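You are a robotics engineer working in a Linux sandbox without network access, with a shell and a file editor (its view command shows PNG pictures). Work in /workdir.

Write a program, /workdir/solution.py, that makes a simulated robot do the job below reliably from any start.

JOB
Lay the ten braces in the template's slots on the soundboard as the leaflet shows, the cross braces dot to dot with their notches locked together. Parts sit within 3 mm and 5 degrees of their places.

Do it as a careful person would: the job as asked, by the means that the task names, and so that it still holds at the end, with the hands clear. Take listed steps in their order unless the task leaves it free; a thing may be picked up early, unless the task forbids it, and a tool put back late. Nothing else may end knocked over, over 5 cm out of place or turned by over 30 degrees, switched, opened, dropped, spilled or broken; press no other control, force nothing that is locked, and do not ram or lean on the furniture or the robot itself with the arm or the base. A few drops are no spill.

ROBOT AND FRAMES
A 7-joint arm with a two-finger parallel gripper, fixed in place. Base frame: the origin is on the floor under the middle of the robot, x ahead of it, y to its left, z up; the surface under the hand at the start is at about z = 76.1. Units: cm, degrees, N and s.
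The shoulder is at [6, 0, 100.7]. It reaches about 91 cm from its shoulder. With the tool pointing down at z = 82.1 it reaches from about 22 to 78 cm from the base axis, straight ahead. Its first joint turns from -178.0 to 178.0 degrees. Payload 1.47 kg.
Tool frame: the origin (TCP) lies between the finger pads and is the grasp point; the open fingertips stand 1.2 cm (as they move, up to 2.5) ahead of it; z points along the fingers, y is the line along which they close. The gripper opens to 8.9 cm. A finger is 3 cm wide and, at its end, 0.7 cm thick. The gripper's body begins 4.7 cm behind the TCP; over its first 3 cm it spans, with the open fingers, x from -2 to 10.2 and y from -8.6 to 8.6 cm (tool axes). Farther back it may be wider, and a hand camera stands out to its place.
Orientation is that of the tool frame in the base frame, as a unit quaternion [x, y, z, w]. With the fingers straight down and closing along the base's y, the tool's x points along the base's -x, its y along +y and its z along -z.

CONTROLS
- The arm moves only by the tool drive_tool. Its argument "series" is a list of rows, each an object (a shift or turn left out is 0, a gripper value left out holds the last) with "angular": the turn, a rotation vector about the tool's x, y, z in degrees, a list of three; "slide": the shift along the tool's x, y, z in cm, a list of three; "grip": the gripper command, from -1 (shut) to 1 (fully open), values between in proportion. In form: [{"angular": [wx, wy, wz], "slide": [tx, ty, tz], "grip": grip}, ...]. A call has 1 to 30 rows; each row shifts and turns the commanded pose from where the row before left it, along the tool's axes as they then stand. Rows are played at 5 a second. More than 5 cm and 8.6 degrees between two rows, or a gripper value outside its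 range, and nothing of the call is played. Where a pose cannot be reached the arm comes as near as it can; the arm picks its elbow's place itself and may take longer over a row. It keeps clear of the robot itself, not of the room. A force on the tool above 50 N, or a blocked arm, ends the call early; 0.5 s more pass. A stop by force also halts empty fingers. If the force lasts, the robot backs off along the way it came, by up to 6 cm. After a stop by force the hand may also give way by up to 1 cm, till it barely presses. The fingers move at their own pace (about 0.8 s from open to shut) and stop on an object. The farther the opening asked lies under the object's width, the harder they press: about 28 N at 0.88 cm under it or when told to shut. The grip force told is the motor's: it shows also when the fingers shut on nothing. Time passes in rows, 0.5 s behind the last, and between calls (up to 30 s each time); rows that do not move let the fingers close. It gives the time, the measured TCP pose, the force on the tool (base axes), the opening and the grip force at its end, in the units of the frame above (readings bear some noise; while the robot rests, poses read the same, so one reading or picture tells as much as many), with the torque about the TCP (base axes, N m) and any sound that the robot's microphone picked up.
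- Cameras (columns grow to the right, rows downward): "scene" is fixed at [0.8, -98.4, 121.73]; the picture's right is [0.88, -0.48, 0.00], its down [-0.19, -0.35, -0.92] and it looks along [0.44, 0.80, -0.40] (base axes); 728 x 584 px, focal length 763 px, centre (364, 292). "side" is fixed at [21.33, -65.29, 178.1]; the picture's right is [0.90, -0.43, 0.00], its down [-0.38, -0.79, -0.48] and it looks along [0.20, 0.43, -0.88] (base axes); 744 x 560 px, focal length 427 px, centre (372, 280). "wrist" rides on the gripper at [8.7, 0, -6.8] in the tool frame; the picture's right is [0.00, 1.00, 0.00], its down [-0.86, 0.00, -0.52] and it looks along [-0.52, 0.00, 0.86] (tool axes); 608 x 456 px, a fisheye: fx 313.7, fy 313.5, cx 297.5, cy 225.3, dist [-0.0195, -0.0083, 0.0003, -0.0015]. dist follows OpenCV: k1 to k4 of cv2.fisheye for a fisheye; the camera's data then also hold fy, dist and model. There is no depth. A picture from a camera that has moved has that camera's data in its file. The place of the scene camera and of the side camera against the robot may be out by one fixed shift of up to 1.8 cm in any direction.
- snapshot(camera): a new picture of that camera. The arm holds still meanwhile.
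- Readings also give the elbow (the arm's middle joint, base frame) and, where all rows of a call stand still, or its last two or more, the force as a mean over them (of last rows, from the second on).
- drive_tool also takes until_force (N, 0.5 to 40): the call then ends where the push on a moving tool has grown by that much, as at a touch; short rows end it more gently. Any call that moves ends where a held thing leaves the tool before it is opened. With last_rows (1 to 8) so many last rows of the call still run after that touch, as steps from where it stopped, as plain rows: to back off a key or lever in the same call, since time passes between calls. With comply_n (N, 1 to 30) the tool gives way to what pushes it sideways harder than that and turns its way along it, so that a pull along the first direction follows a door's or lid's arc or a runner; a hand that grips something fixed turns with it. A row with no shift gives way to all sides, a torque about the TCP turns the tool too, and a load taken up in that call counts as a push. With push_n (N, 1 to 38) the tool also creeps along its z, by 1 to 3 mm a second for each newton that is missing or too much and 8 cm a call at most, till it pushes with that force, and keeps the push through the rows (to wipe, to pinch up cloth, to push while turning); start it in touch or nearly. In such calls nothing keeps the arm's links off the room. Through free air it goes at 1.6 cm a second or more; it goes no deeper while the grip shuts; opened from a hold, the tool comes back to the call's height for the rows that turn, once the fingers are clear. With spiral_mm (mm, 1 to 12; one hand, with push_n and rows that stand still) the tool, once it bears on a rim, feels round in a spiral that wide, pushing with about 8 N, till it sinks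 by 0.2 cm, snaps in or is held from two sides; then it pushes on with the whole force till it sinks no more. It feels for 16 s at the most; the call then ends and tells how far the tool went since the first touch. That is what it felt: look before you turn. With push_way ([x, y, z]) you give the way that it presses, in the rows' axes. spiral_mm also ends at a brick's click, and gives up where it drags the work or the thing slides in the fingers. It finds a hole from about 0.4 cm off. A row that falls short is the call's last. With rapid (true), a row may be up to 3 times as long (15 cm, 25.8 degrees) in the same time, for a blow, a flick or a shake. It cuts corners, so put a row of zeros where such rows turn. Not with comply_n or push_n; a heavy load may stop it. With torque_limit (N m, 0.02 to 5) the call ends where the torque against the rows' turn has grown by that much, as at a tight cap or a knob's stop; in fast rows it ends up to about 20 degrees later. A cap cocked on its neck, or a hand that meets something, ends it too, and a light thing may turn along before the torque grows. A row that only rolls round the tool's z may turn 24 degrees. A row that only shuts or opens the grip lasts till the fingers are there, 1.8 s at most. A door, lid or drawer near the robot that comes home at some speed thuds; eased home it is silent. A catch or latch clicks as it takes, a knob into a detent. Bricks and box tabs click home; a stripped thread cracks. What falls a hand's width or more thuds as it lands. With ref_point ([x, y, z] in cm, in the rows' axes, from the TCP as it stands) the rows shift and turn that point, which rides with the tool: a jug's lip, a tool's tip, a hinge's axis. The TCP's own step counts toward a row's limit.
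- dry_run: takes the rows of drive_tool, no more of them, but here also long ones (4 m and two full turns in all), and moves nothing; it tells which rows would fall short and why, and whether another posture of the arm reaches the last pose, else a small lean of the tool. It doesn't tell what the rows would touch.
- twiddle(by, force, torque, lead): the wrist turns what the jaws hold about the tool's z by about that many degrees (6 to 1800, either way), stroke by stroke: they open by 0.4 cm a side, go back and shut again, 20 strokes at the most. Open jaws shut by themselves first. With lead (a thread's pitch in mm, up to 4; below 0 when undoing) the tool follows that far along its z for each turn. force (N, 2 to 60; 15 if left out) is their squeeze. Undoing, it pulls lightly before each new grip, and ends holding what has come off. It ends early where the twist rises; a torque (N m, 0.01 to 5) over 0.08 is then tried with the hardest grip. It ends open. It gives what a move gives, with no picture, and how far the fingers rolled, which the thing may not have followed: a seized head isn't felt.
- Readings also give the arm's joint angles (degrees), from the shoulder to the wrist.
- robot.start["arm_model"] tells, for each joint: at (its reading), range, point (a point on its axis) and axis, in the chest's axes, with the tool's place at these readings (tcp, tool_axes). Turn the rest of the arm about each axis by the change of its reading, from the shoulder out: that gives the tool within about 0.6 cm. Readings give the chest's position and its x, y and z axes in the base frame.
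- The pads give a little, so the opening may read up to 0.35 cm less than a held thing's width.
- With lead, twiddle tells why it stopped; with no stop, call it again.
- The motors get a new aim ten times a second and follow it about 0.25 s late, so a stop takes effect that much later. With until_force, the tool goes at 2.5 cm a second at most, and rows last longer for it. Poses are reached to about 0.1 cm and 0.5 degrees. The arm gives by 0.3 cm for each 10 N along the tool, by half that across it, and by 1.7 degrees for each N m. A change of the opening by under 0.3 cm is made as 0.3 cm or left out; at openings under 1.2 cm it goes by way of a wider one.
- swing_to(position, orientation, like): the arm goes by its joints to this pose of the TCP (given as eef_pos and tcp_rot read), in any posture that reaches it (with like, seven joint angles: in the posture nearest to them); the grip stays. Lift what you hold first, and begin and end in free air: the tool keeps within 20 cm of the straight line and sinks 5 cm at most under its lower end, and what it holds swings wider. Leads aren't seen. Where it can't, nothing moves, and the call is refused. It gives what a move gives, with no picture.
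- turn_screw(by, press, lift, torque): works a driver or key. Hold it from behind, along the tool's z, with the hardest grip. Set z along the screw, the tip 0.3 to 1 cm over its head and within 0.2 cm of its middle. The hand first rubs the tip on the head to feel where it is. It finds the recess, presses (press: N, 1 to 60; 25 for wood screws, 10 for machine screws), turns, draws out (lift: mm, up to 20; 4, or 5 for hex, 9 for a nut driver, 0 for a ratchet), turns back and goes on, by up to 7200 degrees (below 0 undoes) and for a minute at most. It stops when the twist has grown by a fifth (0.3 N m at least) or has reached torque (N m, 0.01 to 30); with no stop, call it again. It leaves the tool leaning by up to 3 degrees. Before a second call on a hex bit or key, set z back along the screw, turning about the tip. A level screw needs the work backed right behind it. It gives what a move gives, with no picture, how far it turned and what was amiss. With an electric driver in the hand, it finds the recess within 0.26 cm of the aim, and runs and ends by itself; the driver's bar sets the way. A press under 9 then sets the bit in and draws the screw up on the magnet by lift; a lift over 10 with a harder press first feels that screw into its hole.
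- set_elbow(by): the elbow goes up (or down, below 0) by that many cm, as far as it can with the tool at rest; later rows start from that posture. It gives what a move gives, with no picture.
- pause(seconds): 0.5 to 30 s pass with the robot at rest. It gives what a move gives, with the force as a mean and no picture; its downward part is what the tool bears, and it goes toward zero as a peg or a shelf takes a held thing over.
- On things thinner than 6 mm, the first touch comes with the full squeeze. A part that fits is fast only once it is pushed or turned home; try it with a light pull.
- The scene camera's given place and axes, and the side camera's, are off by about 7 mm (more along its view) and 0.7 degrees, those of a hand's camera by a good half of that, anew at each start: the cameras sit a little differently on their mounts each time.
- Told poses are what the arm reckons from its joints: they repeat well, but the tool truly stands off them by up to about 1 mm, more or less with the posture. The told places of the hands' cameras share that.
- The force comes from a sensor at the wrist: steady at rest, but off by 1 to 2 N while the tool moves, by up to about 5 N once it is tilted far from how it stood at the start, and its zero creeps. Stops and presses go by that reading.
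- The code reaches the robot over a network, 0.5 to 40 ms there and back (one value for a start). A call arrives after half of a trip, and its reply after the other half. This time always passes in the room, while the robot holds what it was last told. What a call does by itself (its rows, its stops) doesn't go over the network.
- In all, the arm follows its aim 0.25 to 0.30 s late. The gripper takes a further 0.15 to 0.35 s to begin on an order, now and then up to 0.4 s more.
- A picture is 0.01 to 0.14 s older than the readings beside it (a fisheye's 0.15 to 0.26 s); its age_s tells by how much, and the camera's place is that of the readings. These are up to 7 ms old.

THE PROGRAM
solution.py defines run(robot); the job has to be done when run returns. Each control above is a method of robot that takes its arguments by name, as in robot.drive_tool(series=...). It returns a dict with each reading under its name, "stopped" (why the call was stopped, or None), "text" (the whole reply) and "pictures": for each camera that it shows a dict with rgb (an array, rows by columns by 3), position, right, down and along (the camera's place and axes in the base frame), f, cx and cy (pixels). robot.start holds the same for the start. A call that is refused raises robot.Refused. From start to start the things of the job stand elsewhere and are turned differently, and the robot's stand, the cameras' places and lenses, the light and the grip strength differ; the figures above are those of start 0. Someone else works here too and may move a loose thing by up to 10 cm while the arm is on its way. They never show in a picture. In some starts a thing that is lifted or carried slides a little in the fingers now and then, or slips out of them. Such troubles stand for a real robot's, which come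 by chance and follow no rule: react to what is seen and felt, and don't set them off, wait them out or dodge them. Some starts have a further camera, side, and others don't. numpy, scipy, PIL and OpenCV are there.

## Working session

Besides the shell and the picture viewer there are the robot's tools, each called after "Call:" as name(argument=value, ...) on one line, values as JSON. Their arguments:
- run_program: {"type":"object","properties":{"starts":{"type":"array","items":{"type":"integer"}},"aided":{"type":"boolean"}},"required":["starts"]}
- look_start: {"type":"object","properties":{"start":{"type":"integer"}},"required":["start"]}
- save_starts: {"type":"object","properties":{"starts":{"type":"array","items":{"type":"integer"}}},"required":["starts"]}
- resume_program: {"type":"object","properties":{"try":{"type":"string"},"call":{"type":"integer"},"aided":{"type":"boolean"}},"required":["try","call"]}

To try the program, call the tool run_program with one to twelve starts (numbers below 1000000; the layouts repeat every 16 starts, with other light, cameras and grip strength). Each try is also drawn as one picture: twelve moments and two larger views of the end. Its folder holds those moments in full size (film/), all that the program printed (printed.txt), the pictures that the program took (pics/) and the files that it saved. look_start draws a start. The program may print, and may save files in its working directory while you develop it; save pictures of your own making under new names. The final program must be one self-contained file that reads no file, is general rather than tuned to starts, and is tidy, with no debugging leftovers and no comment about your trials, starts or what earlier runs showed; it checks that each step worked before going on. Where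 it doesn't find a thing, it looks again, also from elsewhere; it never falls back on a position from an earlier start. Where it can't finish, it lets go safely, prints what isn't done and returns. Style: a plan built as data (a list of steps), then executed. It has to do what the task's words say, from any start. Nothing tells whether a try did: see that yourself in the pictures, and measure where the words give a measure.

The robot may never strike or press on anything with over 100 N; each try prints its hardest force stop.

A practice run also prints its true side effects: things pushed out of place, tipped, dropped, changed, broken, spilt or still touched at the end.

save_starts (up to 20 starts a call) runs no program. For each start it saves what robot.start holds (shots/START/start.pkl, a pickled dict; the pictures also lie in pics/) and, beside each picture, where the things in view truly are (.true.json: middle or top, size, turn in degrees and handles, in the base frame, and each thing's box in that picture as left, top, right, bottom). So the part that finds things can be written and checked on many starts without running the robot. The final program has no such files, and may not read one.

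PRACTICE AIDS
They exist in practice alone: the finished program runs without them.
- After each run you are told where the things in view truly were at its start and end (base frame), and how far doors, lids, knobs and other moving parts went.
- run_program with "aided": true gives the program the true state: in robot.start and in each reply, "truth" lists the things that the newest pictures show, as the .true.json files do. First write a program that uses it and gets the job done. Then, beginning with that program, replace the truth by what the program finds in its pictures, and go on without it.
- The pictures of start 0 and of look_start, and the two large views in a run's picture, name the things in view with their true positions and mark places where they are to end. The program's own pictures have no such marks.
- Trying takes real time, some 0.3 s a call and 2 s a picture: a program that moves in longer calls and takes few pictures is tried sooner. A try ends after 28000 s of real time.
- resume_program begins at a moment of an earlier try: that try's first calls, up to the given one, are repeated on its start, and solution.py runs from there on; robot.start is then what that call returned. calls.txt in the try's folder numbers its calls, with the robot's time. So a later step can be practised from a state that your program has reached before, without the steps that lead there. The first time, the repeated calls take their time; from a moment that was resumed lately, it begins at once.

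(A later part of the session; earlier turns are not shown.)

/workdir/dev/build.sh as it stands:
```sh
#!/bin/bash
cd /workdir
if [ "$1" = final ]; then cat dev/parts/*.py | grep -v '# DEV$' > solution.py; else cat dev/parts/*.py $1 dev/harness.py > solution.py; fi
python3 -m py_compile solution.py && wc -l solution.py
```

```bash
cd /workdir; cat dev/parts/e_job.py
```

```text
# ---------------------------------------------------------------- the job

CARRY_HEIGHT = 2.4
TOUCH = 3.0
SLOPE = 21
TILTS = (0, 6, -6, 12, -12, 18, -18, 23, -23)


@dataclass
class Grasp:
    """A way to take a brace: the tool's pose, the fingers' opening and how the brace then sits in the hand.

    good tells that it can then be laid or, if it lies on its side, be stood up.
    """
    tool: np.ndarray
    gap: float
    in_hand: np.ndarray
    good: bool
    cost: float


def grasp_at(shape, brace, along, turn, pitch, roll, lean=None):
    """The grasp at that place along the brace; lean is the roll that it takes to stand up a lying one."""
    pitching, rolling = np.abs(np.sin(np.radians([pitch, roll])))
    high = shape.upright and abs(pitch) < 7
    tip = (0.75 if high else 0.3 if shape.upright else 0.12) + FINGER_HALF_WIDTH * pitching
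    hand = tool_down(turn, pitch) @ rigid((0, 0, -FINGER_TIP))
    tool = brace @ rigid((along, 0, tip + (shape.width / 2 + (not high)) * rolling), (roll, 0, 0)) @ hand
    in_hand = inverse(rigid((along, 0, tip + (not high) * rolling)) @ hand)
    if not shape.upright:
        good = roll == lean and abs(along) < 0.8 and abs(pitch) < 7
        cost = 0.5 * abs(along) + 0.2 * abs(pitch) + (0 if good else 3 + 0.5 * abs(roll))
        return Grasp(tool, shape.width + (0.5 if good else 1.1), in_hand, good, cost)
    mark = apply(inverse(CAMERA_IN_TOOL) @ in_hand, (DOT_AT if shape.dot else shape.length / 2, 0, 0.5))
    good = high and turn == 0 and -mark[1] / mark[2] < 0.76 and abs(along) < 3.1
    if shape is BLUE:
        good &= along < NOTCH_AT - 2.6
    best_along = {NARROW: 2.2, WIDE: 1.2, LONG_TONE: 1.2}.get(shape, 0)
    cost = 4 * (not good) + 0.3 * abs(along - best_along) + 0.1 * abs(pitch) + 0.08 * abs(roll)
    return Grasp(tool, shape.width + 1.1, in_hand, good, cost)


def backed_off(tool, by):
    return nudged(tool, (0, 0, -by, 0, 0, 0))


class Job:
    def __init__(self, robot):
        self.robot, self.arm = robot, Arm(robot)
        self.mount_error = np.zeros(6)
        self.board = self.room = None
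        self.sightings = []
        self.seated = {}
        self.held = self.in_hand = self.marks = None
        self.lost_at = None

    # ------------------------------------------------------------ moving

    def clearance(self, joints, gap):
        """The least room between the arm, with what it holds, and the walls or the leaflet."""
        if self.room is None:
            return np.inf
        centres, radii = self.arm.spheres(joints, gap)
        room = np.min(self.room.room_around(centres) - radii)
        if self.held:
            room = min(room, self.room.room_around(self.held_points(self.arm.forward(joints)[0])).min())
        return room

    def held_points(self, tool):
        return apply(tool @ self.in_hand, np.outer(np.linspace(-0.5, 0.5, 9), (self.held.length, 0, 0)))

    def headroom(self, joints):
        """How high the fingers, and what they hold, are over the tallest brace on the board."""
        tool = self.arm.forward(joints)[0]
        lowest = apply(tool, [(0, 0, FINGER_TIP)])
        if self.held:
            lowest = np.r_[lowest, self.held_points(tool)]
        return lowest[:, 2].min() - (USUAL_TOP if self.board is None else self.board[2, 3]) - 1.2

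    def least_margin(self, stops):
        """How near the arm comes to anything on its way through these postures, if that is under 2 cm."""
        return min(min(self.clearance(joints, self.arm.gap), 2.5 * self.headroom(joints), 2.0)
                   for first, second in zip(stops, stops[1:])
                   for joints in np.linspace(first, second, 3 + int(np.abs(second - first).max() / 5)))

    def route(self, goal):
        """Postures that lead to the goal clear of the room."""
        start = self.arm.joints

        def routes():
            yield [goal]
            middle = self.arm.forward((start + goal) / 2)[0]
            for by in (2, 5):
                yield [self.arm.posture(raised(middle, by)), goal]
            height = max(self.arm.forward(joints)[0][2, 3] for joints in (start, goal))
            free = self.arm.bearing(self.board[:, 3]) if self.board is not None else start[0]
            for radius, by in product((44, 34), (2, 10)):
                folded = self.arm.posture(level(*(self.arm.base + (radius, 0)), height + by, 0) @ DOWN)
                if folded is None:
                    continue
                first, last, *turning = (np.r_[bearing, folded[1:6], roll] for bearing, roll in (
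                    (start[0], start[6]), (goal[0], goal[6]), (free, start[6]), (free, goal[6])))
                yield from ([(first + last) / 2, goal], [first, goal], [last, goal], [first, last, goal],
                            [turning[0], turning[1], goal], [first, *turning, last, goal])

        wanted = min(self.least_margin([joints, joints]) for joints in (start, goal)) - 0.3
        best = (-np.inf, None)
        for route in routes():
            if all(joints is not None for joints in route):
                best = max(best, (self.least_margin([start, *route]), route), key=lambda pair: pair[0])
                if best[0] >= wanted:
                    break
        if best[0] < min(wanted, 0):
            raise Trouble("there is no free way for the arm")
        return best[1]

    def check(self, stopped, since):
        """Passes on why a move was stopped, unless the brace has slipped out since the tool was at that pose."""
        if self.held and self.arm.gap < 0.35:
            back = since[:3, 3] - self.arm.pose[:3, 3]
            self.held, self.lost_at = None, self.arm.pose[:3, 3] + unit(back) * min(8, np.linalg.norm(back))
            raise Trouble("it slipped out of the fingers")
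        return stopped

    def move(self, *poses, **how):
        since = self.arm.pose
        return self.check(self.arm.move(*poses, **how), since)

    def swing(self, joints):
        since = self.arm.pose
        stopped = self.check(self.arm.swing(joints), since)
        if stopped:
            raise Trouble(f"the arm was stopped on its way: {stopped}")

    def carry(self, joints):
        """Goes the way of a swing, but gently."""
        count = 2 + int(np.abs(joints - self.arm.joints).max() / 6)
        stopped = self.move(*(self.arm.forward(stop)[0] for stop in np.linspace(self.arm.joints, joints, count)[1:]), step=2.4)
        if stopped == FELL_SHORT:
            trace("fell short", self.arm.joints, joints)  # DEV
            self.swing(joints)
        elif stopped:
            raise Trouble(f"the arm was stopped on its way: {stopped}")

    def settle(self):
        self.check(self.arm.note(self.robot.pause(seconds=0.5)), self.arm.pose)

    def rise(self, height=CARRY_HEIGHT):
        """Lifts the hand, and what it holds, to at least this height over the template."""
        missing = height - 1.2 - self.headroom(self.arm.joints)
        if missing > 0.3:
            up = raised(self.arm.aim, missing)
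            self.move(up if self.arm.posture(up) is not None else backed_off(self.arm.aim, missing))

    def travel(self, pose):
        goal = self.arm.posture(pose)
        if goal is None:
            raise Trouble("it is out of reach")
        self.rise()
        for joints in self.route(goal):
            (self.carry if self.held else self.swing)(joints)
        self.settle()

    # ------------------------------------------------------------ looking

    def look(self):
        return View(self.robot.snapshot(camera="wrist")["pictures"]["wrist"], self.arm.gap, self.mount_error)

    def look_at(self, point, distance):
        """A view of the point from a pose that is reachable and clear of the room, or None."""
        bearing, options = self.arm.bearing(point), []
        for turn, pitch, roll in product((0, 45, -45, 90, -90), (30, 15, 45, 60, 0), (0, 20, -20)):
            tool = tool_down(bearing + turn, pitch, roll)
            tool[:3, 3] = point - apply(tool @ CAMERA_IN_TOOL, (0, 0, distance))
            options.append((abs(turn) / 6 + abs(pitch - 30) + abs(roll), len(options), tool))
        for _, _, tool in sorted(options):
            joints = self.arm.posture(tool)
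            if joints is not None and self.clearance(joints, FULL_GAP) > 3 and self.headroom(joints) > 3:
                self.travel(tool)
                self.arm.open_wide()
                return self.look()
        return None

    def views_over(self, board):
        """Views of the whole board from several sides, one after another."""
        bearing = self.arm.bearing(board[:, 3])
        for turn, pitch, height, inward in ((0, 28, 24, -1), (0, 0, 20, -4), (100, 12, 21, 2), (-100, 12, 21, 2)):
            self.travel(rigid((*(board[:2, 3] - inward * direction(bearing)), USUAL_TOP + height))
                        @ tool_down(bearing + turn, pitch))
            yield self.look()

    def find_board(self):
        """Finds the board, and from several sides of it how the wrist camera sits on the hand."""
        pictures = self.robot.start["pictures"]
        views = [View(pictures["wrist"], self.arm.gap)]
        fixed = [View(picture) for name, picture in pictures.items() if name != "wrist"]
        self.arm.open_wide()

        def guesses():
            yield rough_board(views[:1])
            yield rough_board(views[:1] + fixed)
            for turn in (0, -40, 40, -80, 80):
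                bearing = wrapped(self.arm.bearing(views[0].tool[:, 3]) + turn)
                self.travel(rigid((*(self.arm.base + 32 * direction(bearing)), USUAL_TOP + 32)) @ tool_down(bearing, 30))
                yield rough_board([self.look()])

        for guess in guesses():
            over, share = [], 0
            for view in [] if guess is None else self.views_over(guess):
                guess = guess if over else rough_board([view])
                if guess is None:
                    break
                over.append(view)
                guess, self.mount_error, share = fit_board(over, guess, self.mount_error)
                trace("board", guess[:3, 3], heading(guess), self.mount_error, share)  # DEV
            if share > 0.55:
                self.board = guess
                for view in views + over:
                    view.pose = nudged(view.told, self.mount_error)
                return views + over
            self.mount_error = np.zeros(6)
        raise Trouble("the template was not found")

    def survey(self, views):
        """Maps the table round the board and notes the braces on it."""
        for x, y in ((0, -16), (36, -6), (-36, -6)):
            self.room = map_room(views, self.board)
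            for share in (1, 0.8, 0.6, 0.4):
                view = self.look_at(apply(self.board, (share * x, share * y, -BOARD_HEIGHT)), 42)
                if view:
                    views.append(view)
                    break
        self.room = map_room(views, self.board)
        trace("room", self.room.table[:3, 3], heading(self.room.table), self.room.half_size, self.room.open_side, self.room.leaflet is not None and (self.room.leaflet[:3, 3], heading(self.room.leaflet)))  # DEV
        for view in views:
            self.note_braces(view)

    def note_braces(self, view):
        """Brings the list of loose braces up to date with what the view shows."""
        seated = self.braces_on_board(self.board)
        fresh, kept = sight_braces(view, self.board, self.room, seated), []
        for old in self.sightings:
            same = [new for new in fresh if new.overlaps(old, 2.5 if new.on_board or old.on_board else 1.3)]
            if not same:
                over_table, over_board, _ = backdrops(view, old.line(9, 0.8), self.board, self.room, seated)
                if np.mean(over_table | over_board) < 0.8:
                    kept.append(old)
            elif all(new.quality < old.quality and (new.cut or np.abs(offset(old.pose, new.pose)[:2]).max() < 1)
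                     for new in same):
                fresh = [new for new in fresh if new not in same]
                kept.append(old)
            else:
                for new in same:
                    new.tries, new.looked_at = max(new.tries, old.tries), new.looked_at or old.looked_at
                    if abs(new.length - old.length) < 1.5:
                        new.kind = old.kind
        self.sightings = kept + fresh
        trace("sightings", len(kept), " ".join(f"({s.pose[0, 3]:.1f},{s.pose[1, 3]:.1f},{heading(s.pose):.0f} L{s.length:.1f}{s.dot[:1]}{'c' * s.cut}{'B' * s.on_board})" for s in fresh))  # DEV

    def scan(self, point, distance):
        view = self.look_at(np.r_[point[:2], self.room.table[2, 3]], distance)
        if view:
            self.note_braces(view)

    def inspect(self, sighting):
        sighting.looked_at, sighting.quality = True, 0
        self.scan(sighting.pose[:, 3], 32)

    def candidates(self, kind):
        """The sightings that may be a brace of this kind, the first choice first."""
        here = self.arm.pose[:3, 3]
        return sorted((seen for seen in self.sightings if seen.misfit(kind) < 1 and seen.tries < 4),
                      key=lambda seen: (seen.tries // 2, not seen.on_board,
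                                        max(seen.misfit(kind), 0.5) + 0.002 * seen.distance(here)))

    def search(self, kind):
        """Looks over the table and the board till a promising brace of this kind is known."""
        near = self.arm.pose[:3, 3] if self.lost_at is None else self.lost_at
        if self.lost_at is not None:
            self.scan(self.lost_at, 36)
            self.lost_at = None
        x, y = (np.linspace(12 - half, half - 12, 1 + int(half / 13)) for half in self.room.half_size)
        places = sorted((apply(self.room.table, (*place, 0)) for place in product(x, y)),
                        key=lambda place: np.linalg.norm(place - near))
        places = [place for place in places if np.linalg.norm(place[:2] - self.arm.base) < 88]
        for _ in range(2 * len(places)):
            partial = [seen for seen in self.sightings if seen.cut and not seen.looked_at
                       and seen.length < kind.length + 1 and seen.dot in ("", kind.dot)]
            if any(seen.tries < 2 for seen in self.candidates(kind)) or not places:
                break
            if partial:
                self.inspect(min(partial, key=lambda seen: seen.distance(near)))
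            else:
                self.scan(places.pop(0), 36)

    # ------------------------------------------------------------ taking a brace

    def finger_room(self, grasp, own):
        """How much room the opened fingers have from the board and the other braces."""
        across = grasp.gap / 2 + 0.8
        points = apply(grasp.tool, [(x, y, FINGER_TIP) for x in (-1.5, 0, 1.5) for y in (-across, across)])
        others = [other for other in self.sightings if other is not own]
        lowest = points[:, 2].min() - self.board[2, 3]
        rooms = [np.inf]
        if lowest < -1.0:
            rooms.append(beyond_outline(apply(inverse(self.board), points)).min() - BASE_RIM)
< truncated lines 307-421 >
...it")
        again, shares = fit_on_table(self.look(), kind, brace, 0.2)
        if shares["side"] < 0.6:
            self.move(backed_off(grasp.tool, 10))
            return False
        grasp.tool = again @ inverse(brace) @ grasp.tool
        if not self.grip(shape, grasp):
            return False
        if abs(self.arm.gap - shape.width) > (0.12 if shape.upright else 0.35):
            sighting.kind = next((other for other in others if abs(self.arm.gap - other.width) < 0.1), None)
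            self.let_go()
            return False
        if grasp.good and shape.upright:
            self.note_marks(self.look())
        self.lift(sighting)
        if grasp.good and not shape.upright:
            self.stand_up(kind, np.sign(grasp.tool[:3, 1] @ brace[:3, 2]))
        return grasp.good and shape.upright

    def take_fallen(self, kind, sighting):
        """Picks up a brace that rests on other things; two views tell how it runs."""
        seen = []
        for side in (8, -8):
            view = self.look_at(apply(sighting.pose, (0, side, 0)), 27)
            same = [new for new in (sight_braces(view, self.board, self.room, self.braces_on_board(self.board))
                                    if view else []) if new.overlaps(sighting, 3)]
            if not same:
                return
            seen.append(max(same, key=lambda new: new.length))
        start, end = triangulated(*sorted(seen, key=lambda new: -new.length))
        x, y, z = unit(end - start)
        middle = (start + end) / 2
        middle[2] = max(middle[2] - 0.65, self.room.table[2, 3])
        pose = level(*middle, np.degrees(np.arctan2(y, x))) @ rigid(turn=(0, -np.degrees(np.arcsin(z)), 0))
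        trace("fallen", start, end)  # DEV
        shape = kind.on_its_side()
        grasp = self.approach(shape, pose, sighting)
        self.arm.set_gap(grasp.gap)
        self.move(backed_off(grasp.tool, 4))
        if self.grip(shape, grasp):
            self.lift(sighting)

    def way_to_roll(self, rolls):
        """Postures in which the hand takes these rolls at one free place, low over the table if that can be."""
        middle, height = self.arm.bearing(self.board[:, 3]), self.room.table[2, 3] + 22
        spots = [np.r_[self.arm.base + radius * direction(middle + aside), height]
                 for radius, aside in product((44, 50), range(-50, 51, 10))]

        def cost(spot):
            over_board = beyond_outline(apply(inverse(self.board), spot)) < 7
            return np.linalg.norm(spot - self.arm.pose[:3, 3]) + 100 * (over_board or self.room.edge_distances(spot).min() < 10)

        for spot in sorted(spots, key=cost):
            way = [self.arm.posture(rigid(spot) @ tool_down(self.arm.bearing(spot), 0, roll)) for roll in rolls]
            if all(joints is not None for joints in way) and self.least_margin(way) >= 2:
                return way
        raise Trouble("there is no room to turn it over")

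    def stand_up(self, kind, top_side):
        """Turns upright a brace that is held aslant by its foot and its top.

        The hand rolls till it points a little upward, with the foot on the lower finger. When the
        fingers open a little, the brace tips over onto that finger, and they shut on its sides.
        """
        way = self.way_to_roll(-top_side * np.array([0, 30, 60, 85, 90 + SLOPE]))
        self.travel(self.arm.forward(way[0])[0])
        for joints in way[1:]:
            self.carry(joints)
        self.settle()
        trace("up", self.arm.gap, np.degrees(np.arcsin(self.arm.pose[2, :3])), self.arm.joints)  # DEV
        self.look()  # DEV
        self.arm.set_gap(np.hypot(kind.width, kind.height) + 0.35)
        self.arm.set_gap(0)
        trace("turned", self.arm.gap)  # DEV
        self.look()  # DEV
        if self.arm.gap < kind.width + 0.15:
            self.in_hand = self.in_hand @ rigid((0, 0, kind.width))
        for joints in way[-2::-1]:
            self.carry(joints)

    def set_down(self, kind):
        """Puts the held brace on a free place of the table where it is easy to take."""
        here = self.arm.pose @ self.in_hand
        body = np.outer(np.linspace(-0.5, 0.5, 3 + int(kind.length)), (kind.length, 0, 0))
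        span = np.arange(-60, 61, 3)
        places = sorted(product(span, span, (0, 30, -30, 60, -60, 90, -90, 135, -135)),
                        key=lambda place: np.hypot(*place[:2]) + abs(place[2]) / 6)
        for x, y, turn in places:
            brace = level(here[0, 3] + x, here[1, 3] + y, self.room.table[2, 3], heading(here) + turn)
            points = apply(brace, body)
            if (not 30 < np.linalg.norm(brace[:2, 3] - self.arm.base) < 68
                    or self.room.edge_distances(points).min() < 4 or self.room.room_around(points).min() < 4
                    or beyond_outline(apply(inverse(self.board), points)).min() < BASE_RIM + 3
                    or any(other.distance(points).min() < 3.5 for other in self.sightings)):
                continue
            tool = brace @ inverse(self.in_hand)
            postures = [self.arm.posture(raised(tool, by)) for by in (0, BOARD_HEIGHT + CARRY_HEIGHT + 1)]
            if any(joints is None or self.clearance(joints, 2) < 1.5 for joints in postures):
                continue
            grasp = self.plan_grasp(kind, brace, tilts=(0,))
            if grasp and grasp.cost < 1.5:
                break
        else:
            raise Trouble("there is no free place on the table")
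        trace("set down", brace[:3, 3], heading(brace))  # DEV
        self.travel(raised(tool, BOARD_HEIGHT + CARRY_HEIGHT + 1))
        if not self.move(raised(tool, 2), step=0.5, force=TOUCH):
            self.move(raised(tool, -1), step=0.15, force=TOUCH)
        trace("set", offset(tool, self.arm.pose))  # DEV
        self.sightings.append(Sighting(brace, kind.length, quality=0))
        self.let_go()

    def fetch(self, kind):
        """Ends with a brace of this kind in the hand, held so that it can be laid."""
        for _ in range(8):
            self.search(kind)
            if not self.candidates(kind):
                break
            sighting = self.candidates(kind)[0]
            sighting.tries += 1
            if sighting.on_board or sighting.tries > 2:
                self.take_fallen(kind, sighting)
            elif self.take(kind, sighting):
                return
            if self.held:
                self.set_down(kind)
            elif sighting.kind in (None, kind):
                self.inspect(sighting)
        for sighting in self.sightings:
            sighting.tries, sighting.kind = 0, None
        raise Trouble("it was not found, or could not be taken")

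    # ------------------------------------------------------------ laying a brace

    def braces_on_board(self, board):
        return [(step.kind, board @ pose) for step, pose in self.seated.items()]

    def board_as_seen(self, views, others=()):
        """The board's pose as the last of these views, all taken close together, has it."""
        def track(index, view):
            braces = self.braces_on_board(self.board) + list(others)
            if self.held:
                braces.append((self.held, view.tool @ self.in_hand))

            def place(values):
                slack = values[6 + 6 * index:12 + 6 * index] if view is not views[-1] else np.zeros(6)
                return view.pose @ inverse(nudged(view.pose, slack)) @ nudged(self.board, values)
            return view, visible_template(view, self.board, braces), place

        spread = [0.12] * 3 + [0.15] * 3 + ([0.015] * 3 + [0.04] * 3) * (len(views) - 1)
        values, miss = fit_edges([track(index, view) for index, view in enumerate(views)], spread, (5, 3, 2, 1.5))
        trace("board seen", values[:6], len(miss), round(np.mean(miss < 1), 2))  # DEV
        return nudged(self.board, values)

    def seat_of(self, step):
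        """Where the brace is to end, in the board's frame; the blue one goes by the red one's notch."""
        seat = slot_pose(step)
        if step.kind is BLUE:
            notch = apply(inverse(seat) @ self.seated[PLAN[0]], (NOTCH_AT, 0, 0))
            seat = seat @ rigid((np.clip(notch[0] - NOTCH_AT, -0.05, 0.05), np.clip(notch[1] / 2, -0.03, 0.03), 0))
        return seat

    def choose_seat(self, step):
        """The seat with the hand turned the easier way, and an offset beside it from which to look."""
        options = []
        asides = [(-5, 0)] if step.kind is FINGER else [(0, 2.2), (0, -2.2)]
        for turn, aside in product([0] if step.kind.dot else [0, 180], asides):
            seat = self.seat_of(step) @ level(0, 0, 0, turn)
            beside = rigid((*aside, SLOT_DEPTH + CARRY_HEIGHT))
            postures = [self.arm.posture(self.board @ pose @ inverse(self.in_hand)) for pose in (seat, seat @ beside)]
            if all(joints is not None for joints in postures):
                room = min(self.clearance(joints, 2) for joints in postures)
                options.append((max(0, 2 - room) + abs(postures[0][6]) / 180, len(options), seat, beside))
        if not options:
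            raise Trouble("its slot is out of reach")
        return min(options)[2:]

    def line_up(self, seat, hover, first_view):
        """Brings the held brace to just over its seat by sight; gives the board's pose as seen from there."""
        for corrections_left in (3, 2, 1, 0):
            view = self.look()
            if not self.measure_held(view):
                raise Trouble("it has slid in the fingers")
            board = self.board_as_seen([first_view, view])
            error = offset(board @ seat, view.tool @ self.in_hand)
            trace("hover error", error)  # DEV
            at_ends = abs(error[1]) + abs(np.radians(error[5])) * self.held.length / 2
            if abs(error[0]) < 0.06 and at_ends < 0.07 or not corrections_left:
                return board
            wanted = raised(board @ seat, hover) @ inverse(self.in_hand)
            self.move(wanted @ inverse(view.tool) @ self.arm.aim, step=0.5, force=5)

    def put_in(self, seat):
        """Lowers the lined-up brace till it bears; tells whether that is on the slot's floor."""
        def height():
            return offset(self.board @ seat, self.arm.pose @ self.in_hand)[2]

        self.move(raised(self.arm.aim, -height() - 0.3), step=0.1, force=TOUCH)
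        trace("DOWN", self.held.name, 0, offset(self.board @ seat, self.arm.pose @ self.in_hand), self.arm.reading["ft_force"])  # DEV
        for _ in range(2):
            if height() > 0.09:
                since = self.arm.pose
                self.check(self.arm.feel_for_opening(), since)
                trace("spiral", offset(self.board @ seat, self.arm.pose @ self.in_hand), self.arm.reading["ft_force"])  # DEV
        return height() < 0.15

    def lay(self, step):
        kind = step.kind
        seat, beside = self.choose_seat(step)
        hover = kind.height / 2 + 1.1 if kind is BLUE else SLOT_DEPTH + 0.4
        self.travel(self.board @ seat @ beside @ inverse(self.in_hand))
        first_view = self.look()
        board = self.board_as_seen([first_view])
        self.move(raised(board @ seat, SLOT_DEPTH + CARRY_HEIGHT) @ inverse(self.in_hand))
        for _ in range(2):
            self.move(raised(board @ seat, hover) @ inverse(self.in_hand), step=0.5, force=5)
            board = self.line_up(seat, hover, first_view)
            if self.put_in(seat):
                break
            self.move(raised(self.arm.aim, hover + 0.3), step=0.5)
        else:
            raise Trouble("it did not go into its slot")
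        self.let_go()
        self.move(backed_off(self.arm.aim, 3.2))
        view = self.look()
        board = self.board_as_seen([view], [(kind, board @ seat)])
        pose, shares = fit_brace(view, kind, board @ seat, (0.3, 0.3, 0.01, FIXED, FIXED, 1), (5, 3, 2, 2))
        trace("seated", offset(board @ seat, pose), shares)  # DEV
        if shares["side"] < 0.6 or np.abs(offset(board @ seat, pose)[:2]).max() > 0.3:
            self.lost_at = pose[:3, 3]
            raise Trouble("it did not stay in its slot")
        self.seated[step] = inverse(board) @ pose

    def do(self, step):
        """Fetches and lays the step's brace, anew after any trouble."""
        for sighting in self.sightings:
            sighting.tries = 0
        trace("=====", step.kind.name, self.arm.reading["time_s"])  # DEV
        for _ in range(6):
            try:
                if self.held:
                    self.set_down(step.kind)
                self.fetch(step.kind)
                self.lay(step)
                return
            except Trouble as trouble:
                print(f"The {step.kind.name}: {trouble}.")
                trace("TROUBLE", trouble)  # DEV
        raise Trouble(f"the {step.kind.name} could not be laid")

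    # ------------------------------------------------------------ ending

    def verify(self):
        """Looks at the board from several sides and forgets each brace that is no longer in its slot."""
        self.rise()
        self.arm.open_wide()
        views = list(self.views_over(self.board))
        boards = [self.board_as_seen([view]) for view in views]
        for step, pose in list(self.seated.items()):
            def track(view, seat):
                return view, brace_edges(view, step.kind, seat), lambda values: nudged(seat, values)

            tracks = [track(view, board @ pose) for view, board in zip(views, boards)]
            change, miss = fit_edges(tracks, (0.3, 0.3, 0.3, FIXED, 2, 1), (6, 3, 2))
            trace("verify", step.kind.name, change, len(miss), round(np.mean(miss < 1.5), 2))  # DEV
            if np.mean(miss < 1.5) < 0.7 or np.any(np.abs(change[:3]) > (0.4, 0.3, 0.7)):
                print(f"The {step.kind.name} is no longer in its slot.")
                self.lost_at = (self.board @ pose)[:3, 3]
                del self.seated[step]

    def withdraw(self):
        """Puts down what the hand still holds and takes the hand out of the way."""
        try:
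            if self.held:
                self.set_down(self.held)
        except Trouble:
            self.arm.move(raised(self.arm.aim, self.room.table[2, 3] - self.arm.aim[2, 3]), step=0.4, force=TOUCH)
            self.let_go()
        self.rise(10)


def run(robot):
    job = Job(robot)
    try:
        job.survey(job.find_board())
        for _ in range(3):
            for step in PLAN:
                if step not in job.seated:
                    job.do(step)
            job.verify()
            if len(job.seated) == len(PLAN):
                break
    except (Trouble, robot.Refused) as trouble:
        print(f"Stopping: {trouble}.")
    job.withdraw()
    missing = [step.kind.name for step in PLAN if step not in job.seated]
    print("Not laid: " + ", ".join(missing) + "." if missing else "All ten braces sit in their slots.")
```

```bash
cd /workdir; cat dev/parts/d_arm.py; cat dev/harness.py
```

```text
# ---------------------------------------------------------------- the arm

STILL = [{}, {}]
FELL_SHORT = "it fell short"
DOWN = np.diag([1.0, -1, -1, 1])


class Trouble(Exception):
    """A step did not work out."""


def tool_down(turn=0.0, pitch=0.0, roll=0.0):
    """Fingers down, the camera's side toward turn; a pitch above 0 makes the camera look more steeply down."""
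    return level(0, 0, 0, turn) @ DOWN @ rigid(turn=(0, pitch, 0)) @ rigid(turn=(roll, 0, 0))


def hand_spheres(gap):
    """Spheres (x, y, z, radius) in the tool's frame that cover the hand."""
    knuckle = np.interp(gap, [0, FULL_GAP], [4.6, 7.0])
    pairs = [(0, gap / 2 + 0.2, 1.0, 1.7), (0, knuckle, -4.6, 2.0), (0, 3.0, -7.5, 3.4), (0, 2.6, -12, 3.9)]
    singles = [(9.4, 0, -8.0, 2.3), (6, 0, -10.5, 1.5), (-3.5, 0, -9.5, 3.0),
               (0, 0, -16, 4.8), (0, 0, -21, 4.9), (0, 0, -25, 5.0)]
    return np.array(pairs + [(x, -y, z, radius) for x, y, z, radius in pairs] + singles)


class Arm:
    """Moves the arm and keeps its last readings and the pose it was last told to take."""

    def __init__(self, robot):
        self.robot, self.reading = robot, robot.start
        model, chest = robot.start["arm_model"], robot.start["chest position"]
        self.rest = np.array(model["at"])
        self.limits = np.array(model["range"])
        self.points = np.array(model["point"]) + chest
        self.axes = unit(np.array(model["axis"]))
        self.rest_tool = rigid(np.add(model["tcp"], chest),
                               Rotation.from_matrix(np.array(model["tool_axes"]).T).as_rotvec(degrees=True))
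        self.base = self.points[0, :2]
        self.aim = self.pose

    @property
    def pose(self):
        return rigid(self.reading["eef_pos"], Rotation.from_quat(self.reading["tcp_rot"]).as_rotvec(degrees=True))

    @property
    def gap(self):
        return self.reading["finger_gap"]

    @property
    def joints(self):
        return np.array(self.reading["joint angles"])

    def bearing(self, point):
        return np.degrees(np.arctan2(point[1] - self.base[1], point[0] - self.base[0]))

    def forward(self, joints):
        """The tool's pose, and a point on and the direction of each joint's axis."""
        link, points, axes = np.eye(4), [], []
        for point, axis, angle in zip(self.points, self.axes, joints - self.rest):
            points.append(apply(link, point))
            axes.append(link[:3, :3] @ axis)
            turn = rigid(turn=axis * angle)
            turn[:3, 3] = point - apply(turn, point)
            link = link @ turn
        return link @ self.rest_tool, np.array(points), np.array(axes)

    def posture(self, pose):
        """The joint angles, elbow up, that reach the pose with some room to spare, or None."""
        bearing = self.bearing(pose[:3, 3])
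        joints = np.array([bearing, 15, 0, 110, 0, 55, wrapped(bearing - heading(pose))])
        free = [0, 1, 3, 4, 5, 6]
        for _ in range(25):
            tool, points, axes = self.forward(joints)
            miss = np.r_[pose[:3, 3] - tool[:3, 3], 30 * cv2.Rodrigues(pose[:3, :3] @ tool[:3, :3].T)[0].ravel()]
            if np.abs(miss).max() < 1e-3:
                joints[6] = wrapped(joints[6])
                inside = np.all((joints > self.limits[:, 0] + 3) & (joints < self.limits[:, 1] - 3))
                easy = joints[3] > 32 and abs(joints[4]) < 100 and joints[5] > 12 and abs(joints[6]) < 169
                return joints if inside and easy else None
            jacobian = np.c_[np.cross(axes, tool[:3, 3] - points), 30 * axes][free].T
            step = np.degrees(np.linalg.solve(jacobian.T @ jacobian + 0.01 * np.eye(6), jacobian.T @ miss))
            joints[free] += step / max(1, np.abs(step).max() / 25)
        return None

    def spheres(self, joints, gap):
        """Spheres in the base frame that cover the hand and the forearm."""
        tool, points, _ = self.forward(joints)
        hand = hand_spheres(gap)
        forearm = np.linspace(points[3], points[5], 6) - (0, 0, 2)
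        return np.r_[apply(tool, hand[:, :3]), forearm], np.r_[hand[:, 3], np.full(6, 7.0)]

    def note(self, reading):
        self.reading = reading
        return reading["stopped"]

    def swing(self, joints):
        """Goes by the joints; gives why the move was stopped, if it was."""
        pose = self.forward(joints)[0]
        target = {"position": pose[:3, 3].tolist(), "orientation": Rotation.from_matrix(pose[:3, :3]).as_quat().tolist()}
        for posture in ({"like": joints.tolist()}, {}):
            try:
                stopped = self.note(self.robot.swing_to(**target, **posture))
            except self.robot.Refused:
                continue
            self.aim = self.pose if stopped else pose
            return stopped
        return self.move(pose)

    def move(self, *poses, step=2.0, force=None):
        """Goes along straight lines through the poses; gives why the move was stopped, if it was."""
        path = [self.aim]
        for pose in poses:
            start, change = path[-1], offset(path[-1], pose)
            count = int(max(np.linalg.norm(change[:3]) / step, np.linalg.norm(change[3:]) / 7)) + 1
            path += [nudged(start, change * (k + 1) / count) for k in range(count)]
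        limit = {"until_force": force} if force else {}
        for first in range(0, len(path) - 1, 28):
            part = path[first:first + 29]
            changes = [offset(start, end) for start, end in zip(part, part[1:])]
            rows = [{"slide": change[:3].tolist(), "angular": change[3:].tolist()} for change in changes]
            stopped = self.note(self.robot.drive_tool(series=rows + STILL, **limit))
            self.aim = part[-1]
            if stopped:
                way = unit(part[-1][:3, 3] - part[0][:3, 3])
                self.aim = rigid(way * (way @ (self.pose[:3, 3] - part[-1][:3, 3]))) @ part[-1]
            if np.any(np.abs(offset(self.aim, self.pose)) > (0.3, 0.3, 0.3, 1.2, 1.2, 1.2)):
                self.aim = self.pose
                return stopped or FELL_SHORT
            if stopped:
                return stopped
        return None

    def feel_for_opening(self):
        """Presses down lightly and feels round in a small spiral till the tool sinks."""
        down = -self.aim[2, :3]
        stopped = self.note(self.robot.drive_tool(series=STILL, push_n=5, spiral_mm=2, push_way=down.tolist()))
        self.aim = self.pose
        return stopped

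    def set_gap(self, gap):
        self.note(self.robot.drive_tool(series=[{"grip": float(np.clip(2 * gap / FULL_GAP - 1, -1, 1))}]))

    def open_wide(self):
        if self.gap < FULL_GAP - 0.5:
            self.set_gap(FULL_GAP)



# ---- development harness
import pickle as _pickle, sys as _sys, time as _time, traceback as _tb
np.set_printoptions(suppress=True, linewidth=250, precision=3)
_TRACE = open("trace.txt", "w")
def _fmt(a):
    if isinstance(a, dict): return "{" + " ".join(f"{k}:{v:.2f}" for k, v in sorted(a.items())) + "}"
    return str(a)
class _Rec:
    def __init__(s, robot):
        s._r = robot; s.start = robot.start; s.Refused = robot.Refused; s.log = [("start", {}, robot.start)]; s.pics = 0
    def __getattr__(s, name):
        def call(**k):
            try: r = getattr(s._r, name)(**k)
            except s.Refused as e:
                s.log.append((name, k, str(e))); trace("REFUSED", name, e); raise
            s.log.append((name, k, r))
            if name == "snapshot": s.pics += 1
            if r.get("stopped") and "as much as was asked" not in r["stopped"]: trace("STOPPED", name, r["stopped"])
            for line in r.get("text", "").splitlines():
                if any(w in line for w in ("thud", "click", "sound", "heard", "short")): trace("TEXT", line)
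            return r
        return call
_REC = None
def trace(*a):
    print(f"[{len(_REC.log) - 1}|{_REC.pics}]", *map(_fmt, a), file=_TRACE, flush=True)
_run = run
def run(robot):
    global _REC
    _REC = _Rec(robot); t0 = _time.time()
    try: _run(_REC)
    except Exception: trace(_tb.format_exc()); raise
    finally:
        trace("END real", round(_time.time() - t0), "cpu", round(_time.process_time()))
        _pickle.dump(_REC.log, open("log.pkl", "wb"))
```

```bash
cd /workdir; sed -n 300,425p dev/parts/e_job.py
```

```text
        across = grasp.gap / 2 + 0.8
        points = apply(grasp.tool, [(x, y, FINGER_TIP) for x in (-1.5, 0, 1.5) for y in (-across, across)])
        others = [other for other in self.sightings if other is not own]
        lowest = points[:, 2].min() - self.board[2, 3]
        rooms = [np.inf]
        if lowest < -1.0:
            rooms.append(beyond_outline(apply(inverse(self.board), points)).min() - BASE_RIM)
        elif lowest < 1.2:
            others += [Sighting(pose, seated.length) for seated, pose in self.braces_on_board(self.board)]
        return min(rooms + [other.distance(points).min() - 0.5 for other in others])

    def plan_grasp(self, shape, brace, own=None, lean=None, tilts=TILTS):
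        """The best grasp that the arm reaches clear of the room, or None."""
        flat = shape.length / 2 - shape.taper
        alongs = [along for along in (0, 0.6, 1.2, 2.2, 3, 4.5, 6, 7.5) if along <= flat - 0.6]
        alongs += [-along for along in alongs if along]
        if shape is RED:
            alongs = [along for along in alongs if abs(along - NOTCH_AT) > 1.5]
        sides = [(brace, 0), (brace, 180) if shape.dot or lean else (brace @ level(0, 0, 0, 180), 0)]
        rolls = [roll for roll in tilts if abs(roll) <= 18] + ([lean] if lean else [])
        grasps = [grasp_at(shape, pose, along, turn, pitch, roll, lean)
                  for (pose, turn), along, pitch, roll in product(sides, alongs, tilts, rolls)
                  if np.hypot(pitch, roll) < 26]
        best = None
        for grasp in sorted(grasps, key=lambda grasp: grasp.cost):
            if best and grasp.cost >= best.cost:
                break
            postures = [self.arm.posture(grasp.tool)]
            if postures[0] is None:
                continue
            postures.append(self.arm.posture(backed_off(grasp.tool, 10)))
            if postures[1] is None:
                continue
            room = min(self.clearance(joints, grasp.gap) for joints in postures)
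            fingers, twist = self.finger_room(grasp, own), abs(postures[0][6])
            grasp.cost += (2 * max(0, 2 - room) + 100 * (room < 0.3) + 6 * max(0, 0.6 - fingers) + 20 * (fingers < 0)
                           + 0.05 * max(0, twist - 135) + 0.002 * twist)
            if best is None or grasp.cost < best.cost:
                best = grasp
        return best if best and best.cost < 100 else None

    def approach(self, shape, pose, sighting, lean=None):
        """Brings the hand to 10 cm over the best grasp of the shape, which it gives."""
        grasp = self.plan_grasp(shape, pose, sighting, lean)
        if grasp is None:
            raise Trouble("the hand cannot get at it")
        trace("grasp", round(grasp.cost, 2), grasp.good, offset(DOWN, grasp.in_hand), offset(grasp.tool @ grasp.in_hand, pose)[3:], self.arm.posture(grasp.tool))  # DEV
        change = np.abs(offset(self.arm.aim, backed_off(grasp.tool, 10)))
        if change[:3].max() > 3.5 or change[3:].max() > 15:
            self.travel(backed_off(grasp.tool, 10))
        return grasp

    def grip(self, shape, grasp):
        """Goes down to the grasp and shuts the fingers; tells whether they hold something."""
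        if shape.upright:
            blocked = self.move(backed_off(grasp.tool, 2), grasp.tool, step=0.4, force=5)
        else:
            blocked = self.move(backed_off(grasp.tool, 2.2), step=0.5, force=5)
            if not blocked and self.move(backed_off(grasp.tool, -0.5), step=0.1, force=TOUCH) and not grasp.good:
                self.move(backed_off(self.arm.aim, 0.12))
        if not blocked:
            self.arm.set_gap(0)
        trace("closed", blocked, self.arm.gap, offset(grasp.tool, self.arm.pose), self.arm.reading["ft_force"])  # DEV
        if blocked or self.arm.gap < 0.45:
            self.move(backed_off(grasp.tool, 10))
            return False
        x, _, z = offset(grasp.tool, self.arm.pose)[:3]
        self.held, self.in_hand, self.marks = shape, inverse(rigid((x, 0, z))) @ grasp.in_hand, None
        return True

    def lift(self, sighting):
        self.sightings.remove(sighting)
        self.move(backed_off(self.arm.aim, 1), step=0.5)
        self.rise()

    def let_go(self):
        self.held = None
        self.arm.set_gap(max(1.35, self.arm.gap + 0.6))
        self.move(backed_off(self.arm.aim, 1.8), step=0.5)

    def note_marks(self, view):
        """Notes just how the part of the brace that sticks out of the fingers looks, while it is still on the table."""
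        pose = view.tool @ self.in_hand
        edges = brace_edges(view, self.held, pose)
        edges = edges.only(apply(self.in_hand, edges.points)[:, 0] > FINGER_HALF_WIDTH)
        change, miss = fit_edges([(view, edges, lambda values: nudged(pose, values))],
                                 (0.2, 0.1, FIXED, FIXED, FIXED, 0.2), (5, 3, 2, 2))
        trace("held", change, shares_of(edges, miss))  # DEV
        self.in_hand = nudged(self.in_hand, change)
        self.marks = traced_edges(view, edges, view.tool @ self.in_hand)

    def measure_held(self, view):
        """Notes any small slide of the brace in the fingers; tells whether there was no larger one."""
        pose = view.tool @ self.in_hand
        for spread, reaches in (([FIXED] * 6, (2,)), ((0.3, 0.02, FIXED, FIXED, FIXED, 0.1), (6, 3, 2))):
            change, miss = fit_edges([(view, self.marks, lambda values: nudged(pose, values))], spread, reaches)
            trace("  same" if len(reaches) == 1 else "  slid", change, shares_of(self.marks, miss))  # DEV
            if min(shares_of(self.marks, miss).values(), default=0) > 0.5:
                self.in_hand = nudged(self.in_hand, change)
                return abs(change[0]) < 0.15
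        return False

    def take(self, kind, sighting):
        """Picks up the sighted brace if it stands or lies on the table; tells whether it can be laid like this."""
        grasp = self.approach(kind, sighting.pose, sighting)
        self.arm.set_gap(grasp.gap + 1.5)
        view = self.look()
        brace = identify(view, kind, sighting)
        others = [other for other in KINDS if other is not kind and sighting.misfit(other) < 1]
        if brace is None:
            sighting.kind = next((other for other in others if identify(view, other, sighting) is not None), None)
            return False
        shape, lean, sighting.pose = kind, None, brace
        if brace[2, 2] < 0.7:
            shape, way = kind.on_its_side(), np.sign(brace[2, 1])
            lean = way * np.degrees(np.arcsin((kind.width - 0.2) / (kind.height + 1)))
            sighting.pose = brace @ inverse(toppling(kind, way))
        sighting.length, sighting.cut = kind.length, False
        grasp = self.approach(shape, sighting.pose, sighting, lean)
        self.arm.set_gap(grasp.gap)
        if self.move(backed_off(grasp.tool, 6), backed_off(grasp.tool, 2.5)):
            raise Trouble("the hand did not get to it")
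        again, shares = fit_on_table(self.look(), kind, brace, 0.2)
        if shares["side"] < 0.6:
            self.move(backed_off(grasp.tool, 10))
            return False
```

```bash
cd /workdir; dev/build.sh; cat dev/rep.sh dev/tr.sh dev/x_tip.py
```

```text
1685 solution.py
#!/bin/bash
# brief report of a batch
for d in /workdir/runs/$1_start*; do echo "--- $(basename $d) $(tail -1 $d/trace.txt)"; grep -E "TROUBLE|slid |thud|fallen|set down|turned|Error|STOPPED" $d/trace.txt | grep -v "push on\|until_force" | cut -c1-150 | head -${2:-12}; echo "blocked: $(grep DOWN $d/trace.txt | grep -E ' [1-9] \[' | awk '{print $3,$6=="["?$5:$5 $6}' | cut -c1-12 | tr '\n' ';')"; done
#!/bin/bash
awk -F'[][|]' -v a=$2 -v b=$3 '$2>=a && $2<=b' /workdir/runs/$1/trace.txt | grep -v "${4:-push on}" | grep -v "STOPPED drive_tool the push" | sed 's/  */ /g' | cut -c1-${5:-170}

def tip_over(job, kind, way):
    job.fetch(kind)
    job.set_down(kind)
    job.fetch(kind)
    here = job.arm.pose @ job.in_hand
    brace = level(here[0, 3], here[1, 3], job.room.table[2, 3] + 0.2, heading(here))
    tool = brace @ inverse(job.in_hand)
    job.move(raised(tool, 1), tool, step=0.5)
    job.held = None
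    job.arm.set_gap(5)
    job.lost_at = here[:3, 3]
    job.move(raised(job.arm.aim, kind.height - 0.2 - 0.95 - 0.2))
    job.move(nudged(job.arm.aim, (0, way * 3.6, 0, 0, 0, 0)), step=1.2)
    job.move(raised(job.arm.aim, 5))

def run(robot):
    job = Job(robot)
    job.survey(job.find_board())
    sets = [((0, 1), (1, -1), (8, 1), (3, -1)), ((2, -1), (9, -1), (8, -1), (5, 1))]
    for index, way in sets[int(robot.start["eef_pos"][1] > 0)]:
        step = PLAN[index]
        trace("=====", step.kind.name, job.arm.reading["time_s"])
        try:
            tip_over(job, step.kind, way)
            job.search(step.kind)
            if step.kind is FINGER:
                job.sightings = [s for s in job.sightings if s.misfit(step.kind) > 1 or s is job.candidates(step.kind)[0]]
                job.search = lambda kind: None
            job.fetch(step.kind)
            job.lay(step)
        except Trouble as t:
            trace("TROUBLE", t)
            if job.held: job.set_down(step.kind)
        job.__dict__.pop("search", None)
```

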